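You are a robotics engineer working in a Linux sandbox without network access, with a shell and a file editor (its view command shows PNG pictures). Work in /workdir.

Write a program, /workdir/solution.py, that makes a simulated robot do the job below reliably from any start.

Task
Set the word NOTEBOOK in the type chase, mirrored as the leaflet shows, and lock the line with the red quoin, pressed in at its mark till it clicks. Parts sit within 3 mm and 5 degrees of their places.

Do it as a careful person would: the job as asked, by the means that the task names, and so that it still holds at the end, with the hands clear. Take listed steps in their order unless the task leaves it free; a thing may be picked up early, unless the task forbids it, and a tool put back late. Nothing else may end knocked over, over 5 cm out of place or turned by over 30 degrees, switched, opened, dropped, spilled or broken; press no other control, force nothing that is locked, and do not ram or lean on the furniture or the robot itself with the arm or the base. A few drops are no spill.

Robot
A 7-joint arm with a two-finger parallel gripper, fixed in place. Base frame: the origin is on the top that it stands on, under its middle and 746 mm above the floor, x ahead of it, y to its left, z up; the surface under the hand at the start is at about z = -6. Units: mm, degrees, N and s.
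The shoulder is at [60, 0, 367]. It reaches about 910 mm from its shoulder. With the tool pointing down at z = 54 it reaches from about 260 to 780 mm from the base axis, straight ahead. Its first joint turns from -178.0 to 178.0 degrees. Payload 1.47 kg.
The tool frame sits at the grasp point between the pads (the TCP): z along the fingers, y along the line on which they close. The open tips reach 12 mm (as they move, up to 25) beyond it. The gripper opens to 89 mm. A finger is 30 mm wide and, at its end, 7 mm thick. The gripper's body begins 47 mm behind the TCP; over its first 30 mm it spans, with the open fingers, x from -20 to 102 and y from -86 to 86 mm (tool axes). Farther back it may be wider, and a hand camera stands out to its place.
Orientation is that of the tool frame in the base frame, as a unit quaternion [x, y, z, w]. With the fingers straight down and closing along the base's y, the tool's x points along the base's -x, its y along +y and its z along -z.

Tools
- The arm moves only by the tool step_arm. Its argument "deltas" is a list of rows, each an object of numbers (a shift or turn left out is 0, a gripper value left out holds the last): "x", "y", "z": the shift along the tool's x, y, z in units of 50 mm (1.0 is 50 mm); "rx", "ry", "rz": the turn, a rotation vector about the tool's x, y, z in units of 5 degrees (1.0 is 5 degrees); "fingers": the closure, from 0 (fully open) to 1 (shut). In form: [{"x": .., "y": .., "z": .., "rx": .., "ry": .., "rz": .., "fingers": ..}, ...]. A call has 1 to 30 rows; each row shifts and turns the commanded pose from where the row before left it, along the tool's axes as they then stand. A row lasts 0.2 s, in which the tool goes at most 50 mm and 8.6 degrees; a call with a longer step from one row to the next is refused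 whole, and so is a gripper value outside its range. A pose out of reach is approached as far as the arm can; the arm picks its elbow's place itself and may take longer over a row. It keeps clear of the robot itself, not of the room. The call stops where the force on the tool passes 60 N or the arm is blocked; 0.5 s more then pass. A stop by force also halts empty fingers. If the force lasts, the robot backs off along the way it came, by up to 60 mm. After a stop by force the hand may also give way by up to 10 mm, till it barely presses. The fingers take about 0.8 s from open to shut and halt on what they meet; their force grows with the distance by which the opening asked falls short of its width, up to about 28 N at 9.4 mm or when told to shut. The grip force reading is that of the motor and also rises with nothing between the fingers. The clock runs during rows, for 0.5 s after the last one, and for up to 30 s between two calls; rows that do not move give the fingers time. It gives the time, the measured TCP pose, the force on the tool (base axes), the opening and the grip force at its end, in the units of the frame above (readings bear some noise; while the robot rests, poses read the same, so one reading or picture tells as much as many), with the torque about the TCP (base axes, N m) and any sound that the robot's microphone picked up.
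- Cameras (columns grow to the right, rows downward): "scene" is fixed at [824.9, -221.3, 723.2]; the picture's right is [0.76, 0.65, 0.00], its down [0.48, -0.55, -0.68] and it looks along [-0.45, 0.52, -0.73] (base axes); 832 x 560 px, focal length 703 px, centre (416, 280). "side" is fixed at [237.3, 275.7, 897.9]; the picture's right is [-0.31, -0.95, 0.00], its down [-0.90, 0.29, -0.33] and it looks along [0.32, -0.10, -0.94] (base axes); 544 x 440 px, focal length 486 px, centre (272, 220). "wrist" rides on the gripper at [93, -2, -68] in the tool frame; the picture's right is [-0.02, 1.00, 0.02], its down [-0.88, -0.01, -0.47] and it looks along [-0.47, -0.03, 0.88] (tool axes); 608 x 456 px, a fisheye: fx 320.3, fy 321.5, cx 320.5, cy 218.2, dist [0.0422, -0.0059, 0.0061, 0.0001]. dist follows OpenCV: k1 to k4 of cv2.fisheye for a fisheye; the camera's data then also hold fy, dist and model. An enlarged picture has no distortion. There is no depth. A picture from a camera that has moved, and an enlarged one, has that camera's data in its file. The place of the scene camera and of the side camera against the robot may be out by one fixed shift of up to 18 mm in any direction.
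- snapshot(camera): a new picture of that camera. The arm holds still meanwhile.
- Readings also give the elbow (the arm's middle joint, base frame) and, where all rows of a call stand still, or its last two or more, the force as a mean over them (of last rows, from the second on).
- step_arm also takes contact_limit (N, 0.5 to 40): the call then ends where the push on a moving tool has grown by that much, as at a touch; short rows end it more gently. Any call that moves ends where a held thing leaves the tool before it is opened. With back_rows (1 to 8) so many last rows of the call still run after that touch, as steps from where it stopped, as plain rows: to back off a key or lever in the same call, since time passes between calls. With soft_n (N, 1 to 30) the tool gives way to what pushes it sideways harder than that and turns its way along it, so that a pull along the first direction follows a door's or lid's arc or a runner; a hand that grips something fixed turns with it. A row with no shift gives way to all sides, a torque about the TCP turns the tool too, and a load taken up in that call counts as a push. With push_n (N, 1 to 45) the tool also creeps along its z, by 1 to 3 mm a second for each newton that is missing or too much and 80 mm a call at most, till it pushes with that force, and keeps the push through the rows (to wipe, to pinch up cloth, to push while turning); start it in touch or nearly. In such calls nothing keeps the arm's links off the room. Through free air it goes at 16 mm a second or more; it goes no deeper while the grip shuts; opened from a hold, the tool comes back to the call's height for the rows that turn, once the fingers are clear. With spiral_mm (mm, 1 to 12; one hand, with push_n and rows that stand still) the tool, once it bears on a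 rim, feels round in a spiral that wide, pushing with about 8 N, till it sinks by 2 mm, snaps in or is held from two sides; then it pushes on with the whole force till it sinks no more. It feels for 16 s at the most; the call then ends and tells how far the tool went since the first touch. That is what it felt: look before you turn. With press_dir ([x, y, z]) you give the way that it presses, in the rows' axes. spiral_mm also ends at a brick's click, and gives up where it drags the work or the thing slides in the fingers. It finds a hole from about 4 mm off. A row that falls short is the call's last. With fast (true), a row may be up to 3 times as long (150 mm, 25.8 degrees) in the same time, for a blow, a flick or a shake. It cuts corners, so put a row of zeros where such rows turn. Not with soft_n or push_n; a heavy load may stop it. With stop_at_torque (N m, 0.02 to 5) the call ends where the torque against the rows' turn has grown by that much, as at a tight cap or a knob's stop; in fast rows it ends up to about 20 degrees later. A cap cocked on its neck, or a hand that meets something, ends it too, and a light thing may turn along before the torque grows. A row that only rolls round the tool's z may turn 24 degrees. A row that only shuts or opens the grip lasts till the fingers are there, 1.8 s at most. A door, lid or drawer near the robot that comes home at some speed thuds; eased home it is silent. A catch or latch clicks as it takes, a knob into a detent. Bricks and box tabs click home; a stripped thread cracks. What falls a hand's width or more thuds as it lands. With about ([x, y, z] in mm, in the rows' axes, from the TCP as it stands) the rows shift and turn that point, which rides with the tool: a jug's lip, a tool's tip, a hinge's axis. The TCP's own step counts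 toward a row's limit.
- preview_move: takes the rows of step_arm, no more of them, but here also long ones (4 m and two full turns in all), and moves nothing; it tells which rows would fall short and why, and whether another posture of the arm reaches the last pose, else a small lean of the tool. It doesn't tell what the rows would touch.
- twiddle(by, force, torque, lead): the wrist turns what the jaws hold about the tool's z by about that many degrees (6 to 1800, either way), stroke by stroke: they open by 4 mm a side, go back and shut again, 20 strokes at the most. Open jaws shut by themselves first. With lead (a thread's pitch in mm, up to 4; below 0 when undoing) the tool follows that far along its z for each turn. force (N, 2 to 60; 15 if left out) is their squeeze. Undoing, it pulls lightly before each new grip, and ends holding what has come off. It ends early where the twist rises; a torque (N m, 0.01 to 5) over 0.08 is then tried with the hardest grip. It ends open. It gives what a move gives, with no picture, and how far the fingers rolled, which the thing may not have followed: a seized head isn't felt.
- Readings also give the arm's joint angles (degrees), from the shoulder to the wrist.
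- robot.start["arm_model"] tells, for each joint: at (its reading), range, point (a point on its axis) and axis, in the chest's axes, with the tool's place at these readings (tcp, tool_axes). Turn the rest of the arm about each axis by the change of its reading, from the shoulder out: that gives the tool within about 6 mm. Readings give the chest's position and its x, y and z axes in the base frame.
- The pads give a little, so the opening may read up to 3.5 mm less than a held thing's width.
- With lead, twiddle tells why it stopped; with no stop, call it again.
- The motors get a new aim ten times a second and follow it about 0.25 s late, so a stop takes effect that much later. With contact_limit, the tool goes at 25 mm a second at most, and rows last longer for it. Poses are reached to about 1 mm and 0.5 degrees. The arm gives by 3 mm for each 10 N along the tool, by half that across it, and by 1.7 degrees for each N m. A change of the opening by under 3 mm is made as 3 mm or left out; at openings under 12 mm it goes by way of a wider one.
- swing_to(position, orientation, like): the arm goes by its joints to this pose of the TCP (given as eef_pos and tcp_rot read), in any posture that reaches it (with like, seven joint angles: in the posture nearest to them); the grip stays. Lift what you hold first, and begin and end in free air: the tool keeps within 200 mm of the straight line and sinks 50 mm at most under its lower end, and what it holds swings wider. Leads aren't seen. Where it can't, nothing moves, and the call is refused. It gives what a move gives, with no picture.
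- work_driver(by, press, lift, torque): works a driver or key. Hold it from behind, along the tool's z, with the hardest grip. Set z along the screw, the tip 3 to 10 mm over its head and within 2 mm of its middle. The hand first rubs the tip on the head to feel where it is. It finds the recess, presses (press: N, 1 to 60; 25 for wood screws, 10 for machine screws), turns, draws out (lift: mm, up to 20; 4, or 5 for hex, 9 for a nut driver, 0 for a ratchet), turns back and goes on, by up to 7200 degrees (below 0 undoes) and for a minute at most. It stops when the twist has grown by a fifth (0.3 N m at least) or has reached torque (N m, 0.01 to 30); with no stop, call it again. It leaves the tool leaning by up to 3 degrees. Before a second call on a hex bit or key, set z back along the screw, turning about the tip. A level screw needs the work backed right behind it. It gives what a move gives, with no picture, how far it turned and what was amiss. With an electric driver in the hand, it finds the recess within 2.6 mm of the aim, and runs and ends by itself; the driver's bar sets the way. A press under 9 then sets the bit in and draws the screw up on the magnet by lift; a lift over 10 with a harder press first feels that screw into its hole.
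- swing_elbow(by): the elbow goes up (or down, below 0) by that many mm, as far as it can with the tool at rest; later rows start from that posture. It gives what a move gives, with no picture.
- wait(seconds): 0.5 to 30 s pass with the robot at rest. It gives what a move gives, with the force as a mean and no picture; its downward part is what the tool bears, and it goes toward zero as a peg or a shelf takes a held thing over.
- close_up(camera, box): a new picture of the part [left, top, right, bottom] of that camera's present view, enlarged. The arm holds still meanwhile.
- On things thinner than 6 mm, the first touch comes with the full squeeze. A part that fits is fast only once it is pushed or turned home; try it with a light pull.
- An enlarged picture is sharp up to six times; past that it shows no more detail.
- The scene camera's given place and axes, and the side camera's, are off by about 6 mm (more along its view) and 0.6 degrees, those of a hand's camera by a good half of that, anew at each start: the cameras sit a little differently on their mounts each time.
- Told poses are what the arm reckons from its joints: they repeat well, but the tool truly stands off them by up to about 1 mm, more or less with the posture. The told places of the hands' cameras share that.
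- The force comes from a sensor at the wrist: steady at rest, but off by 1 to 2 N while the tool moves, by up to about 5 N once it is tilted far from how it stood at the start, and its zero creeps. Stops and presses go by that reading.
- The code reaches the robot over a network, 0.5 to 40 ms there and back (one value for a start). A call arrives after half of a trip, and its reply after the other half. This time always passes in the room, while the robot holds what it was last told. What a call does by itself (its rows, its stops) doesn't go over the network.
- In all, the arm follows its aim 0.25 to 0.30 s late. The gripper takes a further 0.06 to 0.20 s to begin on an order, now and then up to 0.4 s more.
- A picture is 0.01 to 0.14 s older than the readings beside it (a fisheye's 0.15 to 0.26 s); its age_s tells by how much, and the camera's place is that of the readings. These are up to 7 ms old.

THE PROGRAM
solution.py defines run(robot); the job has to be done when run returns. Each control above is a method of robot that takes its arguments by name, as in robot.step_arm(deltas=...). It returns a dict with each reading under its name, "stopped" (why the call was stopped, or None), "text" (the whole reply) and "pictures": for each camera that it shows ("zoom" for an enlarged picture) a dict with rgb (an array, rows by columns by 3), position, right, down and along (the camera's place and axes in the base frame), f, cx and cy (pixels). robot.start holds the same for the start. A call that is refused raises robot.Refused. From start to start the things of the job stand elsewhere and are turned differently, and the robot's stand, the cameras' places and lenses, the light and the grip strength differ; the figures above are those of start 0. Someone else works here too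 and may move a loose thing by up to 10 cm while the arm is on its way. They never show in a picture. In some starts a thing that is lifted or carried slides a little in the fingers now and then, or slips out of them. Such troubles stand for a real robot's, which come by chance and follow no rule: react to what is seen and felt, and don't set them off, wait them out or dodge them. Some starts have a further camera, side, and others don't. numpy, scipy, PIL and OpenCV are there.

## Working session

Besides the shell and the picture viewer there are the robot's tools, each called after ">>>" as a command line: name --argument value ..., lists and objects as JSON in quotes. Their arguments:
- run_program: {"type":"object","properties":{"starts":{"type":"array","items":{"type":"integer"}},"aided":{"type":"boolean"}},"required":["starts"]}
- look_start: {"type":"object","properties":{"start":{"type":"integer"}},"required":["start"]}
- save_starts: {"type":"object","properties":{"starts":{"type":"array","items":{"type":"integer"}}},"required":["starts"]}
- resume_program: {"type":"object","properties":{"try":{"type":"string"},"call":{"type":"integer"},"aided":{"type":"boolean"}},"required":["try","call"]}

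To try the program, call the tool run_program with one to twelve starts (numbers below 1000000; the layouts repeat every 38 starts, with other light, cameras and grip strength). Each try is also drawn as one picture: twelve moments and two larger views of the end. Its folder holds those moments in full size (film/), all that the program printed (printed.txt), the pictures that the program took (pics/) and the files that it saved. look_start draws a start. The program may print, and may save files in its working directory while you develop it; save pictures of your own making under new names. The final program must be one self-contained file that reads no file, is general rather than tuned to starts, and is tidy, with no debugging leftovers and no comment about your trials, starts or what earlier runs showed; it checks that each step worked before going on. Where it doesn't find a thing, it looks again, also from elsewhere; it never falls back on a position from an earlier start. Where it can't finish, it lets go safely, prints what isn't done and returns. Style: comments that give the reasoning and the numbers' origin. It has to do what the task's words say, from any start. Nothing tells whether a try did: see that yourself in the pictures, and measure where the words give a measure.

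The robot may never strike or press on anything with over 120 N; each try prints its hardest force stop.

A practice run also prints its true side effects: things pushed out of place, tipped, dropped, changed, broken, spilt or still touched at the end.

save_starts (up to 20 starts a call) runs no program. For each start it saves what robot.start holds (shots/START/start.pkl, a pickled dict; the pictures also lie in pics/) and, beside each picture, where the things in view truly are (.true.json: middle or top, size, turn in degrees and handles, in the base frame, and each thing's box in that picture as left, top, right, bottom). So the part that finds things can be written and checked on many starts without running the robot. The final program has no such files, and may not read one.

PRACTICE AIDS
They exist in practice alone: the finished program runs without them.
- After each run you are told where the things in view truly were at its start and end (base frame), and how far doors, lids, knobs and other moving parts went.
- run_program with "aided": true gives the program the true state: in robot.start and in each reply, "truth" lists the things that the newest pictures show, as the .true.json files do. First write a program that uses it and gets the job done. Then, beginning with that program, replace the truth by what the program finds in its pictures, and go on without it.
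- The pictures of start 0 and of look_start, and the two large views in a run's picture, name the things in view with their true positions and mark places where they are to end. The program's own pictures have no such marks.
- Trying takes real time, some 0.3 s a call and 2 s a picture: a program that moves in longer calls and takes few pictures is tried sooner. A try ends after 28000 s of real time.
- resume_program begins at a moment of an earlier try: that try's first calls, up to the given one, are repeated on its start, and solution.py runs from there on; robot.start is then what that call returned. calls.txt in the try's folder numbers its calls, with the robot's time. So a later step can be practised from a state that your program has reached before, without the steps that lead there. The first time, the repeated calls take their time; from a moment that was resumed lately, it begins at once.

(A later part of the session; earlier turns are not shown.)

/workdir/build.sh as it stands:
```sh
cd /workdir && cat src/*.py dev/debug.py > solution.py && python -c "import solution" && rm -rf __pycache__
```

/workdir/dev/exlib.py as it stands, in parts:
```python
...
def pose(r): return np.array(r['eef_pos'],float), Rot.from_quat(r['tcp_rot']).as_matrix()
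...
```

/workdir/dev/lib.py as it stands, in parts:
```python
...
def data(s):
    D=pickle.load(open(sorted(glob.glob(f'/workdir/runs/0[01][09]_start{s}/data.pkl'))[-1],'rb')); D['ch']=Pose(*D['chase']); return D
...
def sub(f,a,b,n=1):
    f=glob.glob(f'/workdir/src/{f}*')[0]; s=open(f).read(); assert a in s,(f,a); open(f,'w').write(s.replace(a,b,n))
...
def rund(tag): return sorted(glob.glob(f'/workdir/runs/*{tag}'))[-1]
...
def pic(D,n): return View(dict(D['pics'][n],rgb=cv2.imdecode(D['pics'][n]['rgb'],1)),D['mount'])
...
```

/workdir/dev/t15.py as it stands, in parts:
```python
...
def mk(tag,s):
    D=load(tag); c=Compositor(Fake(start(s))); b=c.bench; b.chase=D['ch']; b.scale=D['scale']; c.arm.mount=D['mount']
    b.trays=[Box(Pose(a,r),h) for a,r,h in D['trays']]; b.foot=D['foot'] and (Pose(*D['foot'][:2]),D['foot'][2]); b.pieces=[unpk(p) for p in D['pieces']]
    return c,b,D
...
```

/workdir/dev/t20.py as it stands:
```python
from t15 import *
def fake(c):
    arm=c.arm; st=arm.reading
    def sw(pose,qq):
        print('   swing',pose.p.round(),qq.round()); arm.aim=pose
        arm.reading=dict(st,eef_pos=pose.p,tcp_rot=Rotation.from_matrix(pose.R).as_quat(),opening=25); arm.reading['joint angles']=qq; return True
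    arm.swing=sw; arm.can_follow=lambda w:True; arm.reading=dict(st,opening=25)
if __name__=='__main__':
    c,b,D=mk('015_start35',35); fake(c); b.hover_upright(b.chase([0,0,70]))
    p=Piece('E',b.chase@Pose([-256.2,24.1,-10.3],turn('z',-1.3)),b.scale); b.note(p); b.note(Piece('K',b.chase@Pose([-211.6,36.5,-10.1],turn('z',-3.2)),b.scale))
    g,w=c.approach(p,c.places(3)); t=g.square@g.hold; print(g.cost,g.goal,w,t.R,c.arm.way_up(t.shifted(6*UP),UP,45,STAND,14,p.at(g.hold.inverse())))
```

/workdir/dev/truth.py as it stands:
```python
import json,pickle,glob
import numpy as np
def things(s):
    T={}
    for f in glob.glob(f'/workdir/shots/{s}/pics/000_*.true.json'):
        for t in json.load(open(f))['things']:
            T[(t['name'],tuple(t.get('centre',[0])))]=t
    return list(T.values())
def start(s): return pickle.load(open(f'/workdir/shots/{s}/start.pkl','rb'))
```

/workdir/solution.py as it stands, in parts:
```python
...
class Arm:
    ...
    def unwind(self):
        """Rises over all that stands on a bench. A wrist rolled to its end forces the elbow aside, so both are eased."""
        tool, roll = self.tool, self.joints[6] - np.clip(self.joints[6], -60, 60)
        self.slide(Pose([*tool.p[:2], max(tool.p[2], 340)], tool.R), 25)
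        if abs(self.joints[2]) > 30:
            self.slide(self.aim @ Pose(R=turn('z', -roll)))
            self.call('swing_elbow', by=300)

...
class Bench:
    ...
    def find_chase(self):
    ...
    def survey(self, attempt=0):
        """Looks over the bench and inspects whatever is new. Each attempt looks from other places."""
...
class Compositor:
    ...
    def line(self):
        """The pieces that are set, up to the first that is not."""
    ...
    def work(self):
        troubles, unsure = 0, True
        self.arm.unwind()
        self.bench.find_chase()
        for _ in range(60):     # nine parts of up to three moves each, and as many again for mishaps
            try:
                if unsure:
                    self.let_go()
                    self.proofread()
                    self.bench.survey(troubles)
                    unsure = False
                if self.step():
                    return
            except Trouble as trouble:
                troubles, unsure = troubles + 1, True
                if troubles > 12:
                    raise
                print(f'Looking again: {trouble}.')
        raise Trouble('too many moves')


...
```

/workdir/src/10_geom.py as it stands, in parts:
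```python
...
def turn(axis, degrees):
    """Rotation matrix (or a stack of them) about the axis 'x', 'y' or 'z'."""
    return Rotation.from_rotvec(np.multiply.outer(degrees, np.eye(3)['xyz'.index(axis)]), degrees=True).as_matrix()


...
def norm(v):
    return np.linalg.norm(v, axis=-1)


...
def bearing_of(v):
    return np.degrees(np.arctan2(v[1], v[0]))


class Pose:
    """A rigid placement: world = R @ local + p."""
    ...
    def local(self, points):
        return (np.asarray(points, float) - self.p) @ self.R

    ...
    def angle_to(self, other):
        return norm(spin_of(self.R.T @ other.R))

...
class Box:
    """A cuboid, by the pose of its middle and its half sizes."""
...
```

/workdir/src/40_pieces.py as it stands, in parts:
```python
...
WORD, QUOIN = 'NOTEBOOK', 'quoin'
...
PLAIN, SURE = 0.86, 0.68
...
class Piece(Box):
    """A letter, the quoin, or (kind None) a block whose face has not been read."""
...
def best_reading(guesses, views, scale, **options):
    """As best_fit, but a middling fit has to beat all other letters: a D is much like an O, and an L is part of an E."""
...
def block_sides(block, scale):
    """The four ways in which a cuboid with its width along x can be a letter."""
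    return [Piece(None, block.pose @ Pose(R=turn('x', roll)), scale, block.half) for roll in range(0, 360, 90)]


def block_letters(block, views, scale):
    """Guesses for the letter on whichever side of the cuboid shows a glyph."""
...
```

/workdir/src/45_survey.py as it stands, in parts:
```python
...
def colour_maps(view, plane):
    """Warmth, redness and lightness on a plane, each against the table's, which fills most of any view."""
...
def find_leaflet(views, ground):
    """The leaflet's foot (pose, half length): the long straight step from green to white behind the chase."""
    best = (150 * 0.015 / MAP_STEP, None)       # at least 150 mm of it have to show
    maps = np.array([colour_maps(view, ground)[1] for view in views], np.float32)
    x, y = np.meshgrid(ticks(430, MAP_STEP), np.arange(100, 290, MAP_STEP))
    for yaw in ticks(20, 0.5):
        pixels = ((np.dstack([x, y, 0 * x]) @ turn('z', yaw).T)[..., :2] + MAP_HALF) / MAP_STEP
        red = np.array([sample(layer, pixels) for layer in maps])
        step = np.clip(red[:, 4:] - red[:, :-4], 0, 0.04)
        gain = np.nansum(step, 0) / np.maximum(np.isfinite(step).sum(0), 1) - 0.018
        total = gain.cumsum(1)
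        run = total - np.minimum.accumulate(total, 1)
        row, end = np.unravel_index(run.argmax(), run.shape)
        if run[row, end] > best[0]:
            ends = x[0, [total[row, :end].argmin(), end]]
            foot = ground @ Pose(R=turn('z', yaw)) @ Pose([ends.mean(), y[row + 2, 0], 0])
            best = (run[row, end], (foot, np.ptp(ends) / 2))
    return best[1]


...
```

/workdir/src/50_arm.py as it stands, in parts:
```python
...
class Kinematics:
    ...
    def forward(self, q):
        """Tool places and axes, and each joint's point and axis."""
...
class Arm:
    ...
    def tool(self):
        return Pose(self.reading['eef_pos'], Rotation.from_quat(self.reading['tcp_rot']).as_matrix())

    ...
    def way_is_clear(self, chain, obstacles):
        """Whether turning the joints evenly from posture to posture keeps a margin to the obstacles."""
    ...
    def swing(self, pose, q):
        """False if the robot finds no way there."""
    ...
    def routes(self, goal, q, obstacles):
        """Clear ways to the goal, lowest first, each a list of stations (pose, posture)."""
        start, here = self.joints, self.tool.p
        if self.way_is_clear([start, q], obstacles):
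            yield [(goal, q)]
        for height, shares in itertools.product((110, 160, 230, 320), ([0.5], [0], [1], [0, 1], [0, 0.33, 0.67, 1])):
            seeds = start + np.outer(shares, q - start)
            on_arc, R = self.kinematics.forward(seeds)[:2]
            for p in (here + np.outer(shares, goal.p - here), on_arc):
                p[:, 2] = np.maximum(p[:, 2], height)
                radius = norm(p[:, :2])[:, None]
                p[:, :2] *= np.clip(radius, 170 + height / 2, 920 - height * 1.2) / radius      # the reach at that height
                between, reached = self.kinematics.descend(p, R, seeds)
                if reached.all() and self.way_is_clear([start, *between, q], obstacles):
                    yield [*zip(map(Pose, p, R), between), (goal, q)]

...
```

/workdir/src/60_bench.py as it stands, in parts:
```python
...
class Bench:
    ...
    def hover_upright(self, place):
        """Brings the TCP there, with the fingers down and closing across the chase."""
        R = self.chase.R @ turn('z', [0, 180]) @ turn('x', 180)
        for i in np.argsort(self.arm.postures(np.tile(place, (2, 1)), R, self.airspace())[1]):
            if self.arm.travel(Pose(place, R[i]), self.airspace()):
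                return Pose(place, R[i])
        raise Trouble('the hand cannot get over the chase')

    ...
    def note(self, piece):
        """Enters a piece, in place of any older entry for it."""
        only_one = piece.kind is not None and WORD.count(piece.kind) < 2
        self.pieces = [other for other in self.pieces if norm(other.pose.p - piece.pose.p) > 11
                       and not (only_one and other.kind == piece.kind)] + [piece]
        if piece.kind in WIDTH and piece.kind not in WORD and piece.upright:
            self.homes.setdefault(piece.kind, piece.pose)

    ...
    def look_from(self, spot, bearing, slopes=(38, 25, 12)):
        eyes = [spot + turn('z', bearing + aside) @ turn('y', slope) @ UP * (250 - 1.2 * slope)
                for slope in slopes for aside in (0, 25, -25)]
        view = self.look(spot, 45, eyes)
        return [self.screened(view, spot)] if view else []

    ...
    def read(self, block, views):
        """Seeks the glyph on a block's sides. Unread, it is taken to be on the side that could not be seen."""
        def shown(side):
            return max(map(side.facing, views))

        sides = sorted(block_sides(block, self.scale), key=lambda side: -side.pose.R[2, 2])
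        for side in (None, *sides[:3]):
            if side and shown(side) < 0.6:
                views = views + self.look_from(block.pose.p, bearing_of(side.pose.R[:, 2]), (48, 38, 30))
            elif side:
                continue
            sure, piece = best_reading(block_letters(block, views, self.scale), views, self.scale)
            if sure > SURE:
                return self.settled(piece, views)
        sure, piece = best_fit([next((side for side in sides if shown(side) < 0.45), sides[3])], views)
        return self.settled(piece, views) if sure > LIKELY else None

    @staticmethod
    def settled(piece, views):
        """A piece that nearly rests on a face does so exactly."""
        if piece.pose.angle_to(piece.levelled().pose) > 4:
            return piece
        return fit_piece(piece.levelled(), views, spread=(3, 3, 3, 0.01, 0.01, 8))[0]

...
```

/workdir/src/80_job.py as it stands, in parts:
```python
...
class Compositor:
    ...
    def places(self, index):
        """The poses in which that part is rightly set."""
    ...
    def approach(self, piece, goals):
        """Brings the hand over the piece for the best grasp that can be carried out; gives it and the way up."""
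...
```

```bash
cd /workdir/dev && cat > t41.py <<'E'
from t15 import *
res=[]
for tagp in sys.argv[1:]:
  for d in sorted(glob.glob(f'/workdir/runs/{tagp}*/data.pkl')):
    tag=d.split('/')[-2]; c,b,D=mk(tag,10); log=open(d[:-8]+'log.txt').read()
    m=re.search(r'> survey \d+\n(.*?)\n[<>!]',log,re.S)
    ns=[int(x) for x in re.findall(r'#(\d+) pic',m[1])]; vs=[pic(D,n) for n in ns]
    if tag[:3]>='022': vs=vs[:len(vs)-len(b.trays)]
    T=[t for n in ns for t in D['pics'][n]['truth'] or [] if 'leaf' in t['name']]
    f=find_leaflet(vs,b.ground)
    if not f: print(tag,'none'); continue
    t=T[0]; l=f[0].local(t['centre'])
    print(tag[-9:],'half',round(f[1]),'true',np.round(t['size']),'centre in foot',l.round(), end=' || ' if len(res)%2==0 else '\n'); res.append(0)
E
python t41.py 021 022
```

```text
start2001 half 220 true [432. 198. 273.] centre in foot [ -0.  96. 136.] || start2002 half 204 true [400. 183. 252.] centre in foot [  4.  91. 126.]
start2004 half 205 true [401. 184. 253.] centre in foot [ -0.  89. 126.] || start2007 half 212 true [416. 191. 263.] centre in foot [  2.  95. 131.]
start2008 half 221 true [434. 199. 274.] centre in foot [ -3.  97. 136.] || start2010 half 201 true [388. 178. 245.] centre in foot [  4.  89. 122.]
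start2014 half 201 true [396. 182. 250.] centre in foot [  3.  90. 124.] || start2015 half 200 true [389. 178. 246.] centre in foot [  2.  88. 122.]
start2016 half 217 true [425. 195. 268.] centre in foot [  1.  96. 134.] || start2027 half 211 true [412. 189. 260.] centre in foot [  2.  94. 130.]
start2032 half 202 true [394. 181. 249.] centre in foot [  3.  88. 124.] || start2034 half 203 true [397. 182. 251.] centre in foot [  1.  89. 125.]
start2003 half 202 true [398. 183. 252.] centre in foot [  2.  92. 125.] || start2011 half 214 true [409. 188. 259.] centre in foot [  3.  90. 129.]
start2013 half 215 true [423. 194. 267.] centre in foot [  3.  98. 133.] || start2022 half 205 true [403. 185. 255.] centre in foot [ -0.  92. 127.]
start2024 half 203 true [400. 183. 253.] centre in foot [  2.  91. 126.] || start2025 half 220 true [430. 197. 272.] centre in foot [  4.  99. 135.]
start2026 half 212 true [415. 190. 262.] centre in foot [  3.  95. 130.] || start2027 half 209 true [412. 189. 260.] centre in foot [  3.  94. 130.]
start2028 half 207 true [411. 188. 260.] centre in foot [  0.  94. 130.] || start2029 half 228 true [447. 205. 282.] centre in foot [  3. 102. 141.]
start2035 half 223 true [432. 198. 273.] centre in foot [ -1.  97. 137.] || start2036 half 228 true [445. 204. 281.] centre in foot [  2. 102. 140.]
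```

```bash
cd /workdir && grep -n "< survey\|TROUBLE" runs/022_start2025/log.txt | cut -c1-700 | head -12; cat runs/022_start2025/printed.txt | head -20
```

```text
188:< survey (['quoin', 'B', 'K', 'O', 'L', 'N', 'A', 'E', 'P', 'T', 'D', 'O', 'O'], [(array([454.7, 262.3, -32.8]), array([ 45.,  45., 260.])), (array([454.2, 263.7, -32.8]), array([ 45.,  45., 260.])), (array([-213.7,   30. ,  -30.1]), array([80.2, 70.5,  7.8])), (array([215.2,  30. , -30.1]), array([80.2, 70.5,  7.8]))], (array([ 50.2, 188.5, -32.8]), np.float64(246.75)))
380:! TROUBLE in pick OutOfReach('no way to grip O')
435:< survey (['quoin', 'K', 'L', 'A', 'P', 'D', 'N', 'O', 'T', 'E', 'B', 'O', 'O'], [(array([453.6, 264.5, -32.8]), array([ 45.,  45., 260.])), (array([452.1, 265.3, -32.8]), array([ 45.,  45., 260.])), (array([-213.7,   30. ,  -30.1]), array([80.2, 70.5,  7.8])), (array([215.2,  30. , -30.1]), array([80.2, 70.5,  7.8]))], (array([ 50.2, 188.5, -32.8]), np.float64(246.75)))
437:! TROUBLE in pick OutOfReach('no way to grip O')
492:< survey (['quoin', 'K', 'L', 'A', 'P', 'D', 'N', 'O', 'T', 'E', 'B', 'O', 'O'], [(array([454.3, 263.4, -32.8]), array([ 45.,  45., 260.])), (array([449.8, 268.1, -32.8]), array([ 45.,  45., 260.])), (array([-213.7,   30. ,  -30.1]), array([80.2, 70.5,  7.8])), (array([215.2,  30. , -30.1]), array([80.2, 70.5,  7.8]))], (array([ 50.2, 188.5, -32.8]), np.float64(246.75)))
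494:! TROUBLE in pick OutOfReach('no way to grip O')
549:< survey (['quoin', 'K', 'L', 'A', 'P', 'D', 'N', 'O', 'T', 'E', 'B', 'O', 'O'], [(array([455.3, 262.9, -32.8]), array([ 45.,  45., 260.])), (array([451.5, 264.8, -32.8]), array([ 45.,  45., 260.])), (array([-213.7,   30. ,  -30.1]), array([80.2, 70.5,  7.8])), (array([215.2,  30. , -30.1]), array([80.2, 70.5,  7.8]))], (array([ 50.2, 188.5, -32.8]), np.float64(246.75)))
551:! TROUBLE in pick OutOfReach('no way to grip O')
606:< survey (['quoin', 'K', 'L', 'A', 'P', 'D', 'N', 'O', 'T', 'E', 'B', 'O', 'O'], [(array([453.8, 266. , -32.8]), array([ 45.,  45., 260.])), (array([452.8, 266.4, -32.8]), array([ 45.,  45., 260.])), (array([453.2, 263.9, -32.8]), array([ 45.,  45., 260.])), (array([-210.9,  368.4,  -32.8]), array([ 45.,  45., 260.])), (array([-213.7,   30. ,  -30.1]), array([80.2, 70.5,  7.8])), (array([215.2,  30. , -30.1]), array([80.2, 70.5,  7.8]))], (array([ 50.2, 188.5, -32.8]), np.float64(246.75)))
608:! TROUBLE in pick OutOfReach('no way to grip O')
663:< survey (['quoin', 'K', 'L', 'A', 'P', 'D', 'N', 'O', 'T', 'E', 'B', 'O', 'O'], [(array([453.9, 263.9, -32.8]), array([ 45.,  45., 260.])), (array([-213.7,   30. ,  -30.1]), array([80.2, 70.5,  7.8])), (array([215.2,  30. , -30.1]), array([80.2, 70.5,  7.8]))], (array([ 50.2, 188.5, -32.8]), np.float64(246.75)))
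665:! TROUBLE in pick OutOfReach('no way to grip O')
Looking again: no way to grip O.
Looking again: no way to grip O.
Looking again: no way to grip O.
Looking again: no way to grip O.
Looking again: no way to grip O.
Looking again: no way to grip O.
Looking again: no way to grip O.
Looking again: no way to grip O.
Looking again: no way to grip O.
Looking again: O was not found.
Looking again: O was not found.
Looking again: no way to grip O.
Gave up: no way to grip O. Not done: O, K, quoin, pressing the quoin home.
```

```bash
cd /workdir/dev && cat > e1.py <<'E'
from lib import *
sub('45',"""    maps = np.array([colour_maps(view, ground)[1] for view in views], np.float32)
""","""    # Brass is redder than the table too, and would lengthen the foot if it stood in line with it.
    maps = [np.float32(np.where(warm > 0.2, np.nan, red)) for warm, red, _ in (colour_maps(v, ground) for v in views)]
""")
sub('60',"""        sides = sorted(block_sides(block, self.scale), key=lambda side: -side.pose.R[2, 2])
        for side in (None, *sides[:3]):
            if side and shown(side) < 0.6:
                views = views + self.look_from(block.pose.p, bearing_of(side.pose.R[:, 2]), (48, 38, 30))
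            elif side:
                continue
            sure, piece = best_reading(block_letters(block, views, self.scale), views, self.scale)
            if sure > SURE:
                return self.settled(piece, views)
""","""        sides = sorted(block_sides(block, self.scale), key=lambda side: -side.pose.R[2, 2])
        unseen = sides[:3]
        while True:
            sure, piece = best_reading(block_letters(block, views, self.scale), views, self.scale)
            unseen = [side for side in unseen if shown(side) < 0.6]
            # Seen only at a grazing angle, a B can pass for an E.
            if not unseen or sure > SURE and shown(piece) > 0.6:
                break
            side = max(unseen, key=lambda side: side.pose.R[:, 2] @ piece.pose.R[:, 2]) if sure > SURE else unseen[0]
            unseen.remove(side)
            views = views + self.look_from(block.pose.p, bearing_of(side.pose.R[:, 2]), (48, 38, 30))
        if sure > SURE:
            return self.settled(piece, views)
""")
sub('60',"""        only_one = piece.kind is not None and WORD.count(piece.kind) < 2
        self.pieces = [other for other in self.pieces if norm(other.pose.p - piece.pose.p) > 11
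                       and not (only_one and other.kind == piece.kind)] + [piece]
""","""        self.pieces = [other for other in self.pieces if norm(other.pose.p - piece.pose.p) > 11] + [piece]
""")
sub('60','''"""Enters a piece, in place of any older entry for it."""''','''"""Enters a piece, instead of whatever was entered for its place."""''')
E
python e1.py; python t41.py 022 | cut -c1-150; sed -n 360,381p ../runs/022_start2025/log.txt | cut -c1-200
```

```text
start2003 half 202 true [398. 183. 252.] centre in foot [  2.  92. 125.] || start2011 half 214 true [409. 188. 259.] centre in foot [  3.  90. 129.]
start2013 half 215 true [423. 194. 267.] centre in foot [  3.  98. 133.] || start2022 half 205 true [403. 185. 255.] centre in foot [ -0.  92. 127.]
start2024 half 203 true [400. 183. 253.] centre in foot [  2.  91. 126.] || start2025 half 220 true [430. 197. 272.] centre in foot [  4.  99. 135.]
start2026 half 212 true [415. 190. 262.] centre in foot [  3.  95. 130.] || start2027 half 209 true [412. 189. 260.] centre in foot [  3.  94. 130.]
start2028 half 207 true [411. 188. 260.] centre in foot [  0.  94. 130.] || start2029 half 228 true [447. 205. 282.] centre in foot [  3. 102. 141.]
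start2035 half 223 true [432. 198. 273.] centre in foot [ -1.  97. 137.] || start2036 half 228 true [445. 204. 281.] centre in foot [  2. 102. 140.]
  #281 step_ t364 [223.  123.4   5.8] F[-0.5 -0.2 -0.2] o21.3 g20.9    
  #282 step_ t366 [222.7 122.8  67. ] F[-0.9 -0.2 -1.8] o21.3 g20.8    
> insert [-13.5   0.   -0.3]
  #283 swing t368 [100.1  61.7  85.2] F[-0.6 -0.3 -1. ] o21.3 g21.0    [ 26.  37.  -0. 103.   0.  40.  84.]
  #284 swing t370 [-22.7   0.   69.8] F[-0.5 -0.  -1.1] o21.3 g21.4    [ 27.  20.   0. 135.  -0.  24.  30.]
  #285 wait t371 [-22.4  -0.1  69.6] F[-0.4  0.1 -0.9] o21.3 g20.6    
  #286 pic
= again 286 0.97 O at [-13.7   0.3  41.3] yaw 179.8 tilt 0 d [-0.3  0.5 -0.6] TRUE o err [-1.1 -0.3 -0.2] tilt 1
= load [ 8.7 -0.  28.2] shift [-0.3  0.   0.6] turn 0.2
  #288 step_ t372 [-25.1   0.2  56. ] F[-0.5  0.1 -0.9] o21.3 g20.3    
  #289 step_ t373 [-25.3   0.   43.5] F[-0.5 -0.  -0.9] o21.3 g21.0 {'contact_limit': 8}   
  #290 step_ t376 [-25.    0.4  27.9] F[-0.3  0.4  2.3] o21.3 g21.2 {'contact_limit': 6}   
  #291 wait t377 [-25.2   0.1  27.9] F[-1.  -0.3  3.4] o21.3 g21.1    
  #292 step_ t379 [-22.6  -0.3  28.3] F[-3.3  0.1 -0.6] o21.3 g20.8 {'contact_limit': 4}   
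  #293 step_ t380 [-21.1  -0.   28.4] F[-0.4 -0.1 -0.2] o25.5 g0.0    
  #294 step_ t382 [-21.2  -0.1  79.1] F[-0.3 -0.2 -0.2] o25.5 g0.1    
  #295 wait t383 [-21.1  -0.1  78.6] F[-0.4 -0.1 -0.2] o25.5 g0.1    
  #296 pic
= again 296 0.99 O at [-14.   -0.2  -0.2] yaw 179.8 tilt 0 d [-0.5 -0.2  0. ] TRUE o err [-1.5 -0.8  0.2] tilt 0
> pick O at [283.8 191.9 -22.1] yaw 130.9 tilt 0
! TROUBLE in pick OutOfReach('no way to grip O')
> let_go
```

```bash
cd /workdir/dev && cat > t42.py <<'E'
from t20 import *
tag='022_start2025'; c,b,D=mk(tag,2025 if os.path.exists('/workdir/shots/2025') else 11); log=open(rund(tag)+'/log.txt').read()
m=re.search(r'> survey \d+\n(.*?)\n[<>!]',log,re.S); ns=[int(x) for x in re.findall(r'#(\d+) pic',m[1])]; vs=[pic(D,n) for n in ns][:-2]
b.foot=find_leaflet(vs,b.ground); print(b.chase.local(b.foot[0].p),b.foot[1],b.foot[0].yaw-b.chase.yaw)
fake(c); b.pieces=[]; b.strangers=[Box(Pose(b.chase([454.7,262.3,-32.8])),[45,45,260])]
b.hover_upright(b.chase([0,0,70])); r0=c.arm.reading
for dx in (0,-10,-20):
  for yaw in (130.9,100,160,40,70):
    c.arm.reading=r0
    p=Piece('O',b.chase@Pose([283.8+dx,191.9,-22.1],turn('z',yaw)),b.scale); b.pieces=[p]
    t0=time.process_time()
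    try:
        g,w=c.approach(p,c.places(6)); print(dx,yaw,b.foot[0].local(p.pose.p).round(),round(g.cost,2),bool(g.goal),'skew',round(g.square.angle_to(p.pose)),round(time.process_time()-t0))
    except OutOfReach as e: print(dx,yaw,e,round(time.process_time()-t0))
E
ls ../shots | tr '\n' ' '; python t42.py | grep -v swing
```

```text
0 1 10 1001 1002 11 12 122 124 13 14 15 16 17 18 19 2 20 2000 2001 2002 2003 2004 2005 2006 2007 2008 2009 2010 2011 2012 2013 2014 2015 2016 2017 2018 2019 2020 2021 2022 2023 2024 2025 2026 2027 2028 2029 2030 2031 2032 2033 2034 2035 2036 2037 21 22 23 24 25 26 27 28 29 3 30 31 32 33 34 35 36 37 38 39 4 40 41 42 44 5 51 6 7 76 77 78 8 9 [ 23.1  188.71 -32.84] 219.75 0.4999999999999991
0 130.9 [261.   1.  11.] 2.44 False skew 12 3
0 100 [261.   1.  11.] 2.5 False skew 24 7
0 160 [261.   1.  11.] 2.14 False skew 0 2
0 40 [261.   1.  11.] 2.6 False skew 12 3
0 70 [261.   1.  11.] 1.96 True skew 0 2
-10 130.9 [251.   1.  11.] 2.49 False skew 22 10
-10 100 [251.   1.  11.] 2.56 False skew 22 12
-10 160 [251.   1.  11.] 3.77 False skew 0 2
-10 40 [251.   1.  11.] 3.21 False skew 22 8
-10 70 [251.   1.  11.] 4.71 False skew 0 1
-20 130.9 [241.   1.  11.] 3.01 False skew 22 9
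-20 100 [241.   1.  11.] 4.55 False skew 12 3
-20 160 [241.   1.  11.] 2.4 False skew 22 9
-20 40 [241.   1.  11.] 2.92 False skew 22 11
-20 70 [241.   1.  11.] 2.33 False skew 22 11
```

```bash
cd /workdir/dev && cat > e2.py <<'E'
from lib import *
sub('50','''        """Clear ways to the goal, lowest first, each a list of stations (pose, posture)."""
        start, here = self.joints, self.tool.p
        if self.way_is_clear([start, q], obstacles):
            yield [(goal, q)]
        for height, shares in itertools.product((110, 160, 230, 320), ([0.5], [0], [1], [0, 1], [0, 0.33, 0.67, 1])):
            seeds = start + np.outer(shares, q - start)
            on_arc, R = self.kinematics.forward(seeds)[:2]
            for p in (here + np.outer(shares, goal.p - here), on_arc):
''','''        """Clear ways to the goal, each a list of stations (pose, posture): direct, over things, round them."""
        start, here = self.joints, self.tool.p
        if self.way_is_clear([start, q], obstacles):
            yield [(goal, q)]
        over = itertools.product([0], (110, 160, 230, 320), ([0.5], [0], [1], [0, 1], [0, 0.33, 0.67, 1]))
        around = itertools.product(turn('z', range(0, 360, 90)) @ [100, 0, 0], (110, 230), ([0.5], [0, 1]))
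        for aside, height, shares in itertools.chain(over, around):
            seeds = start + np.outer(shares, q - start)
            on_arc, R = self.kinematics.forward(seeds)[:2]
            for p in (here + np.outer(shares, goal.p - here) + aside, on_arc + aside):
''')
E
python e2.py; cat > t43.py <<'E'
from t20 import *
c,b,D=mk('022_start2029',2029); fake(c); a=c.arm; b.pieces=[]
q=np.array([28,27,-2,122,-50,54,15.]); P,R=a.kinematics.forward(q[None])[:2]; a.swing(Pose(P[0],R[0]),q); r0=a.reading
spot=b.chase([267.6,96.9,-12.9]); a.close_up=lambda *x:None
for br in (-70,70,180,0,120,-120):
    a.reading=r0; t=time.process_time(); print(br); b.look_from(spot,bearing_of(spot)+br); print('  ',round(time.process_time()-t,1))
E
python t43.py
```

```text
   swing [512.  86. 124.] [ 28.  27.  -2. 122. -50.  54.  15.]
-70
   swing [412.  86. 230.] [ 34.  -1.   0. 139. -42.  65.  11.]
   swing [ 567. -305.  230.] [-36.  25.  -0. 103.  25.  48. -32.]
   swing [ 728. -337.   92.] [-31.  74.   0.  42.  21.  58. -21.]
   0.8
70
   swing [412.  86. 230.] [ 34.  -1.   0. 139. -42.  65.  11.]
   swing [ 625. -155.  230.] [-10.  24.   0. 103. -22.  49.   5.]
   swing [ 728. -156.  108.] [ -9.  55.   0.  72. -22.  49.   7.]
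   0.8
180
   swing [412.  86. 230.] [ 34.  -1.   0. 139. -42.  65.  11.]
   swing [ 626. -143.  230.] [-13.  19.   0. 115. -14.  31. 118.]
   swing [ 726. -143.  104.] [-11.  48.  -0.  89. -16.  28. 122.]
   0.8
0
   swing [412.  86. 230.] [ 34.  -1.   0. 139. -42.  65.  11.]
   swing [ 604. -223.  230.] [-22.  20.   0. 111.  -2.  35.   3.]
   swing [ 765. -246.  158.] [-19.  59.  -0.  59.  -3.  49.   6.]
   0.9
120
   swing [412.  86. 230.] [ 34.  -1.   0. 139. -42.  65.  11.]
   swing [ 593. -192.  230.] [-17.  17.   0. 116. -20.  35. -27.]
   swing [ 693. -192.  109.] [-15.  46.   0.  91. -23.  32. -21.]
   0.7
-120
   swing [412.  86. 230.] [ 34.  -1.   0. 139. -42.  65.  11.]
   swing [ 597. -241.  230.] [-26.  24.  -0. 102.   7.  48.  62.]
   swing [ 700. -242.  110.] [-22.  54.   0.  75.   6.  46.  66.]
   0.7
```

```bash
cd /workdir/dev && cat > e3.py <<'E'
from lib import *
sub('80','''        troubles, unsure = 0, True
        self.arm.unwind()
        self.bench.find_chase()
        for _ in range(60):     # nine parts of up to three moves each, and as many again for mishaps
''','''        troubles, unsure = [], True     # for each trouble, how long the line then was
        self.arm.unwind()
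        self.bench.find_chase()
        for _ in range(80):     # nine parts of up to three moves each, and twice as many for mishaps
''')
sub('80','''self.bench.survey(troubles)''','''self.bench.survey(len(troubles))''')
sub('80','''                troubles, unsure = troubles + 1, True
                if troubles > 12:
                    raise
''','''                troubles, unsure = troubles + [len(self.line())], True
                if troubles.count(troubles[-1]) > 9:        # it is getting nowhere
                    raise
''')
E
python e3.py; cd ..; awk 'length>120{print FILENAME":"FNR": "length}' src/*.py | tr '\n' ' '; sh build.sh; python -c "import ast;ast.parse(open('solution.py').read())"
```

```text
src/20_view.py:43: 125 src/30_chase.py:70: 122 src/30_chase.py:106: 131 src/30_chase.py:113: 128 src/40_pieces.py:82: 121 src/40_pieces.py:217: 126 src/40_pieces.py:219: 126 src/40_pieces.py:234: 122 src/40_pieces.py:292: 121 src/40_pieces.py:311: 124 src/40_pieces.py:352: 134 src/45_survey.py:26: 123 src/50_arm.py:193: 123 src/50_arm.py:240: 122 src/50_arm.py:288: 121 src/50_arm.py:314: 130 src/60_bench.py:53: 126 src/60_bench.py:59: 123 src/60_bench.py:76: 125 src/60_bench.py:190: 132 src/70_grasp.py:100: 123 src/70_grasp.py:125: 123 src/70_grasp.py:145: 121 src/80_job.py:61: 121 src/80_job.py:176: 123 
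```

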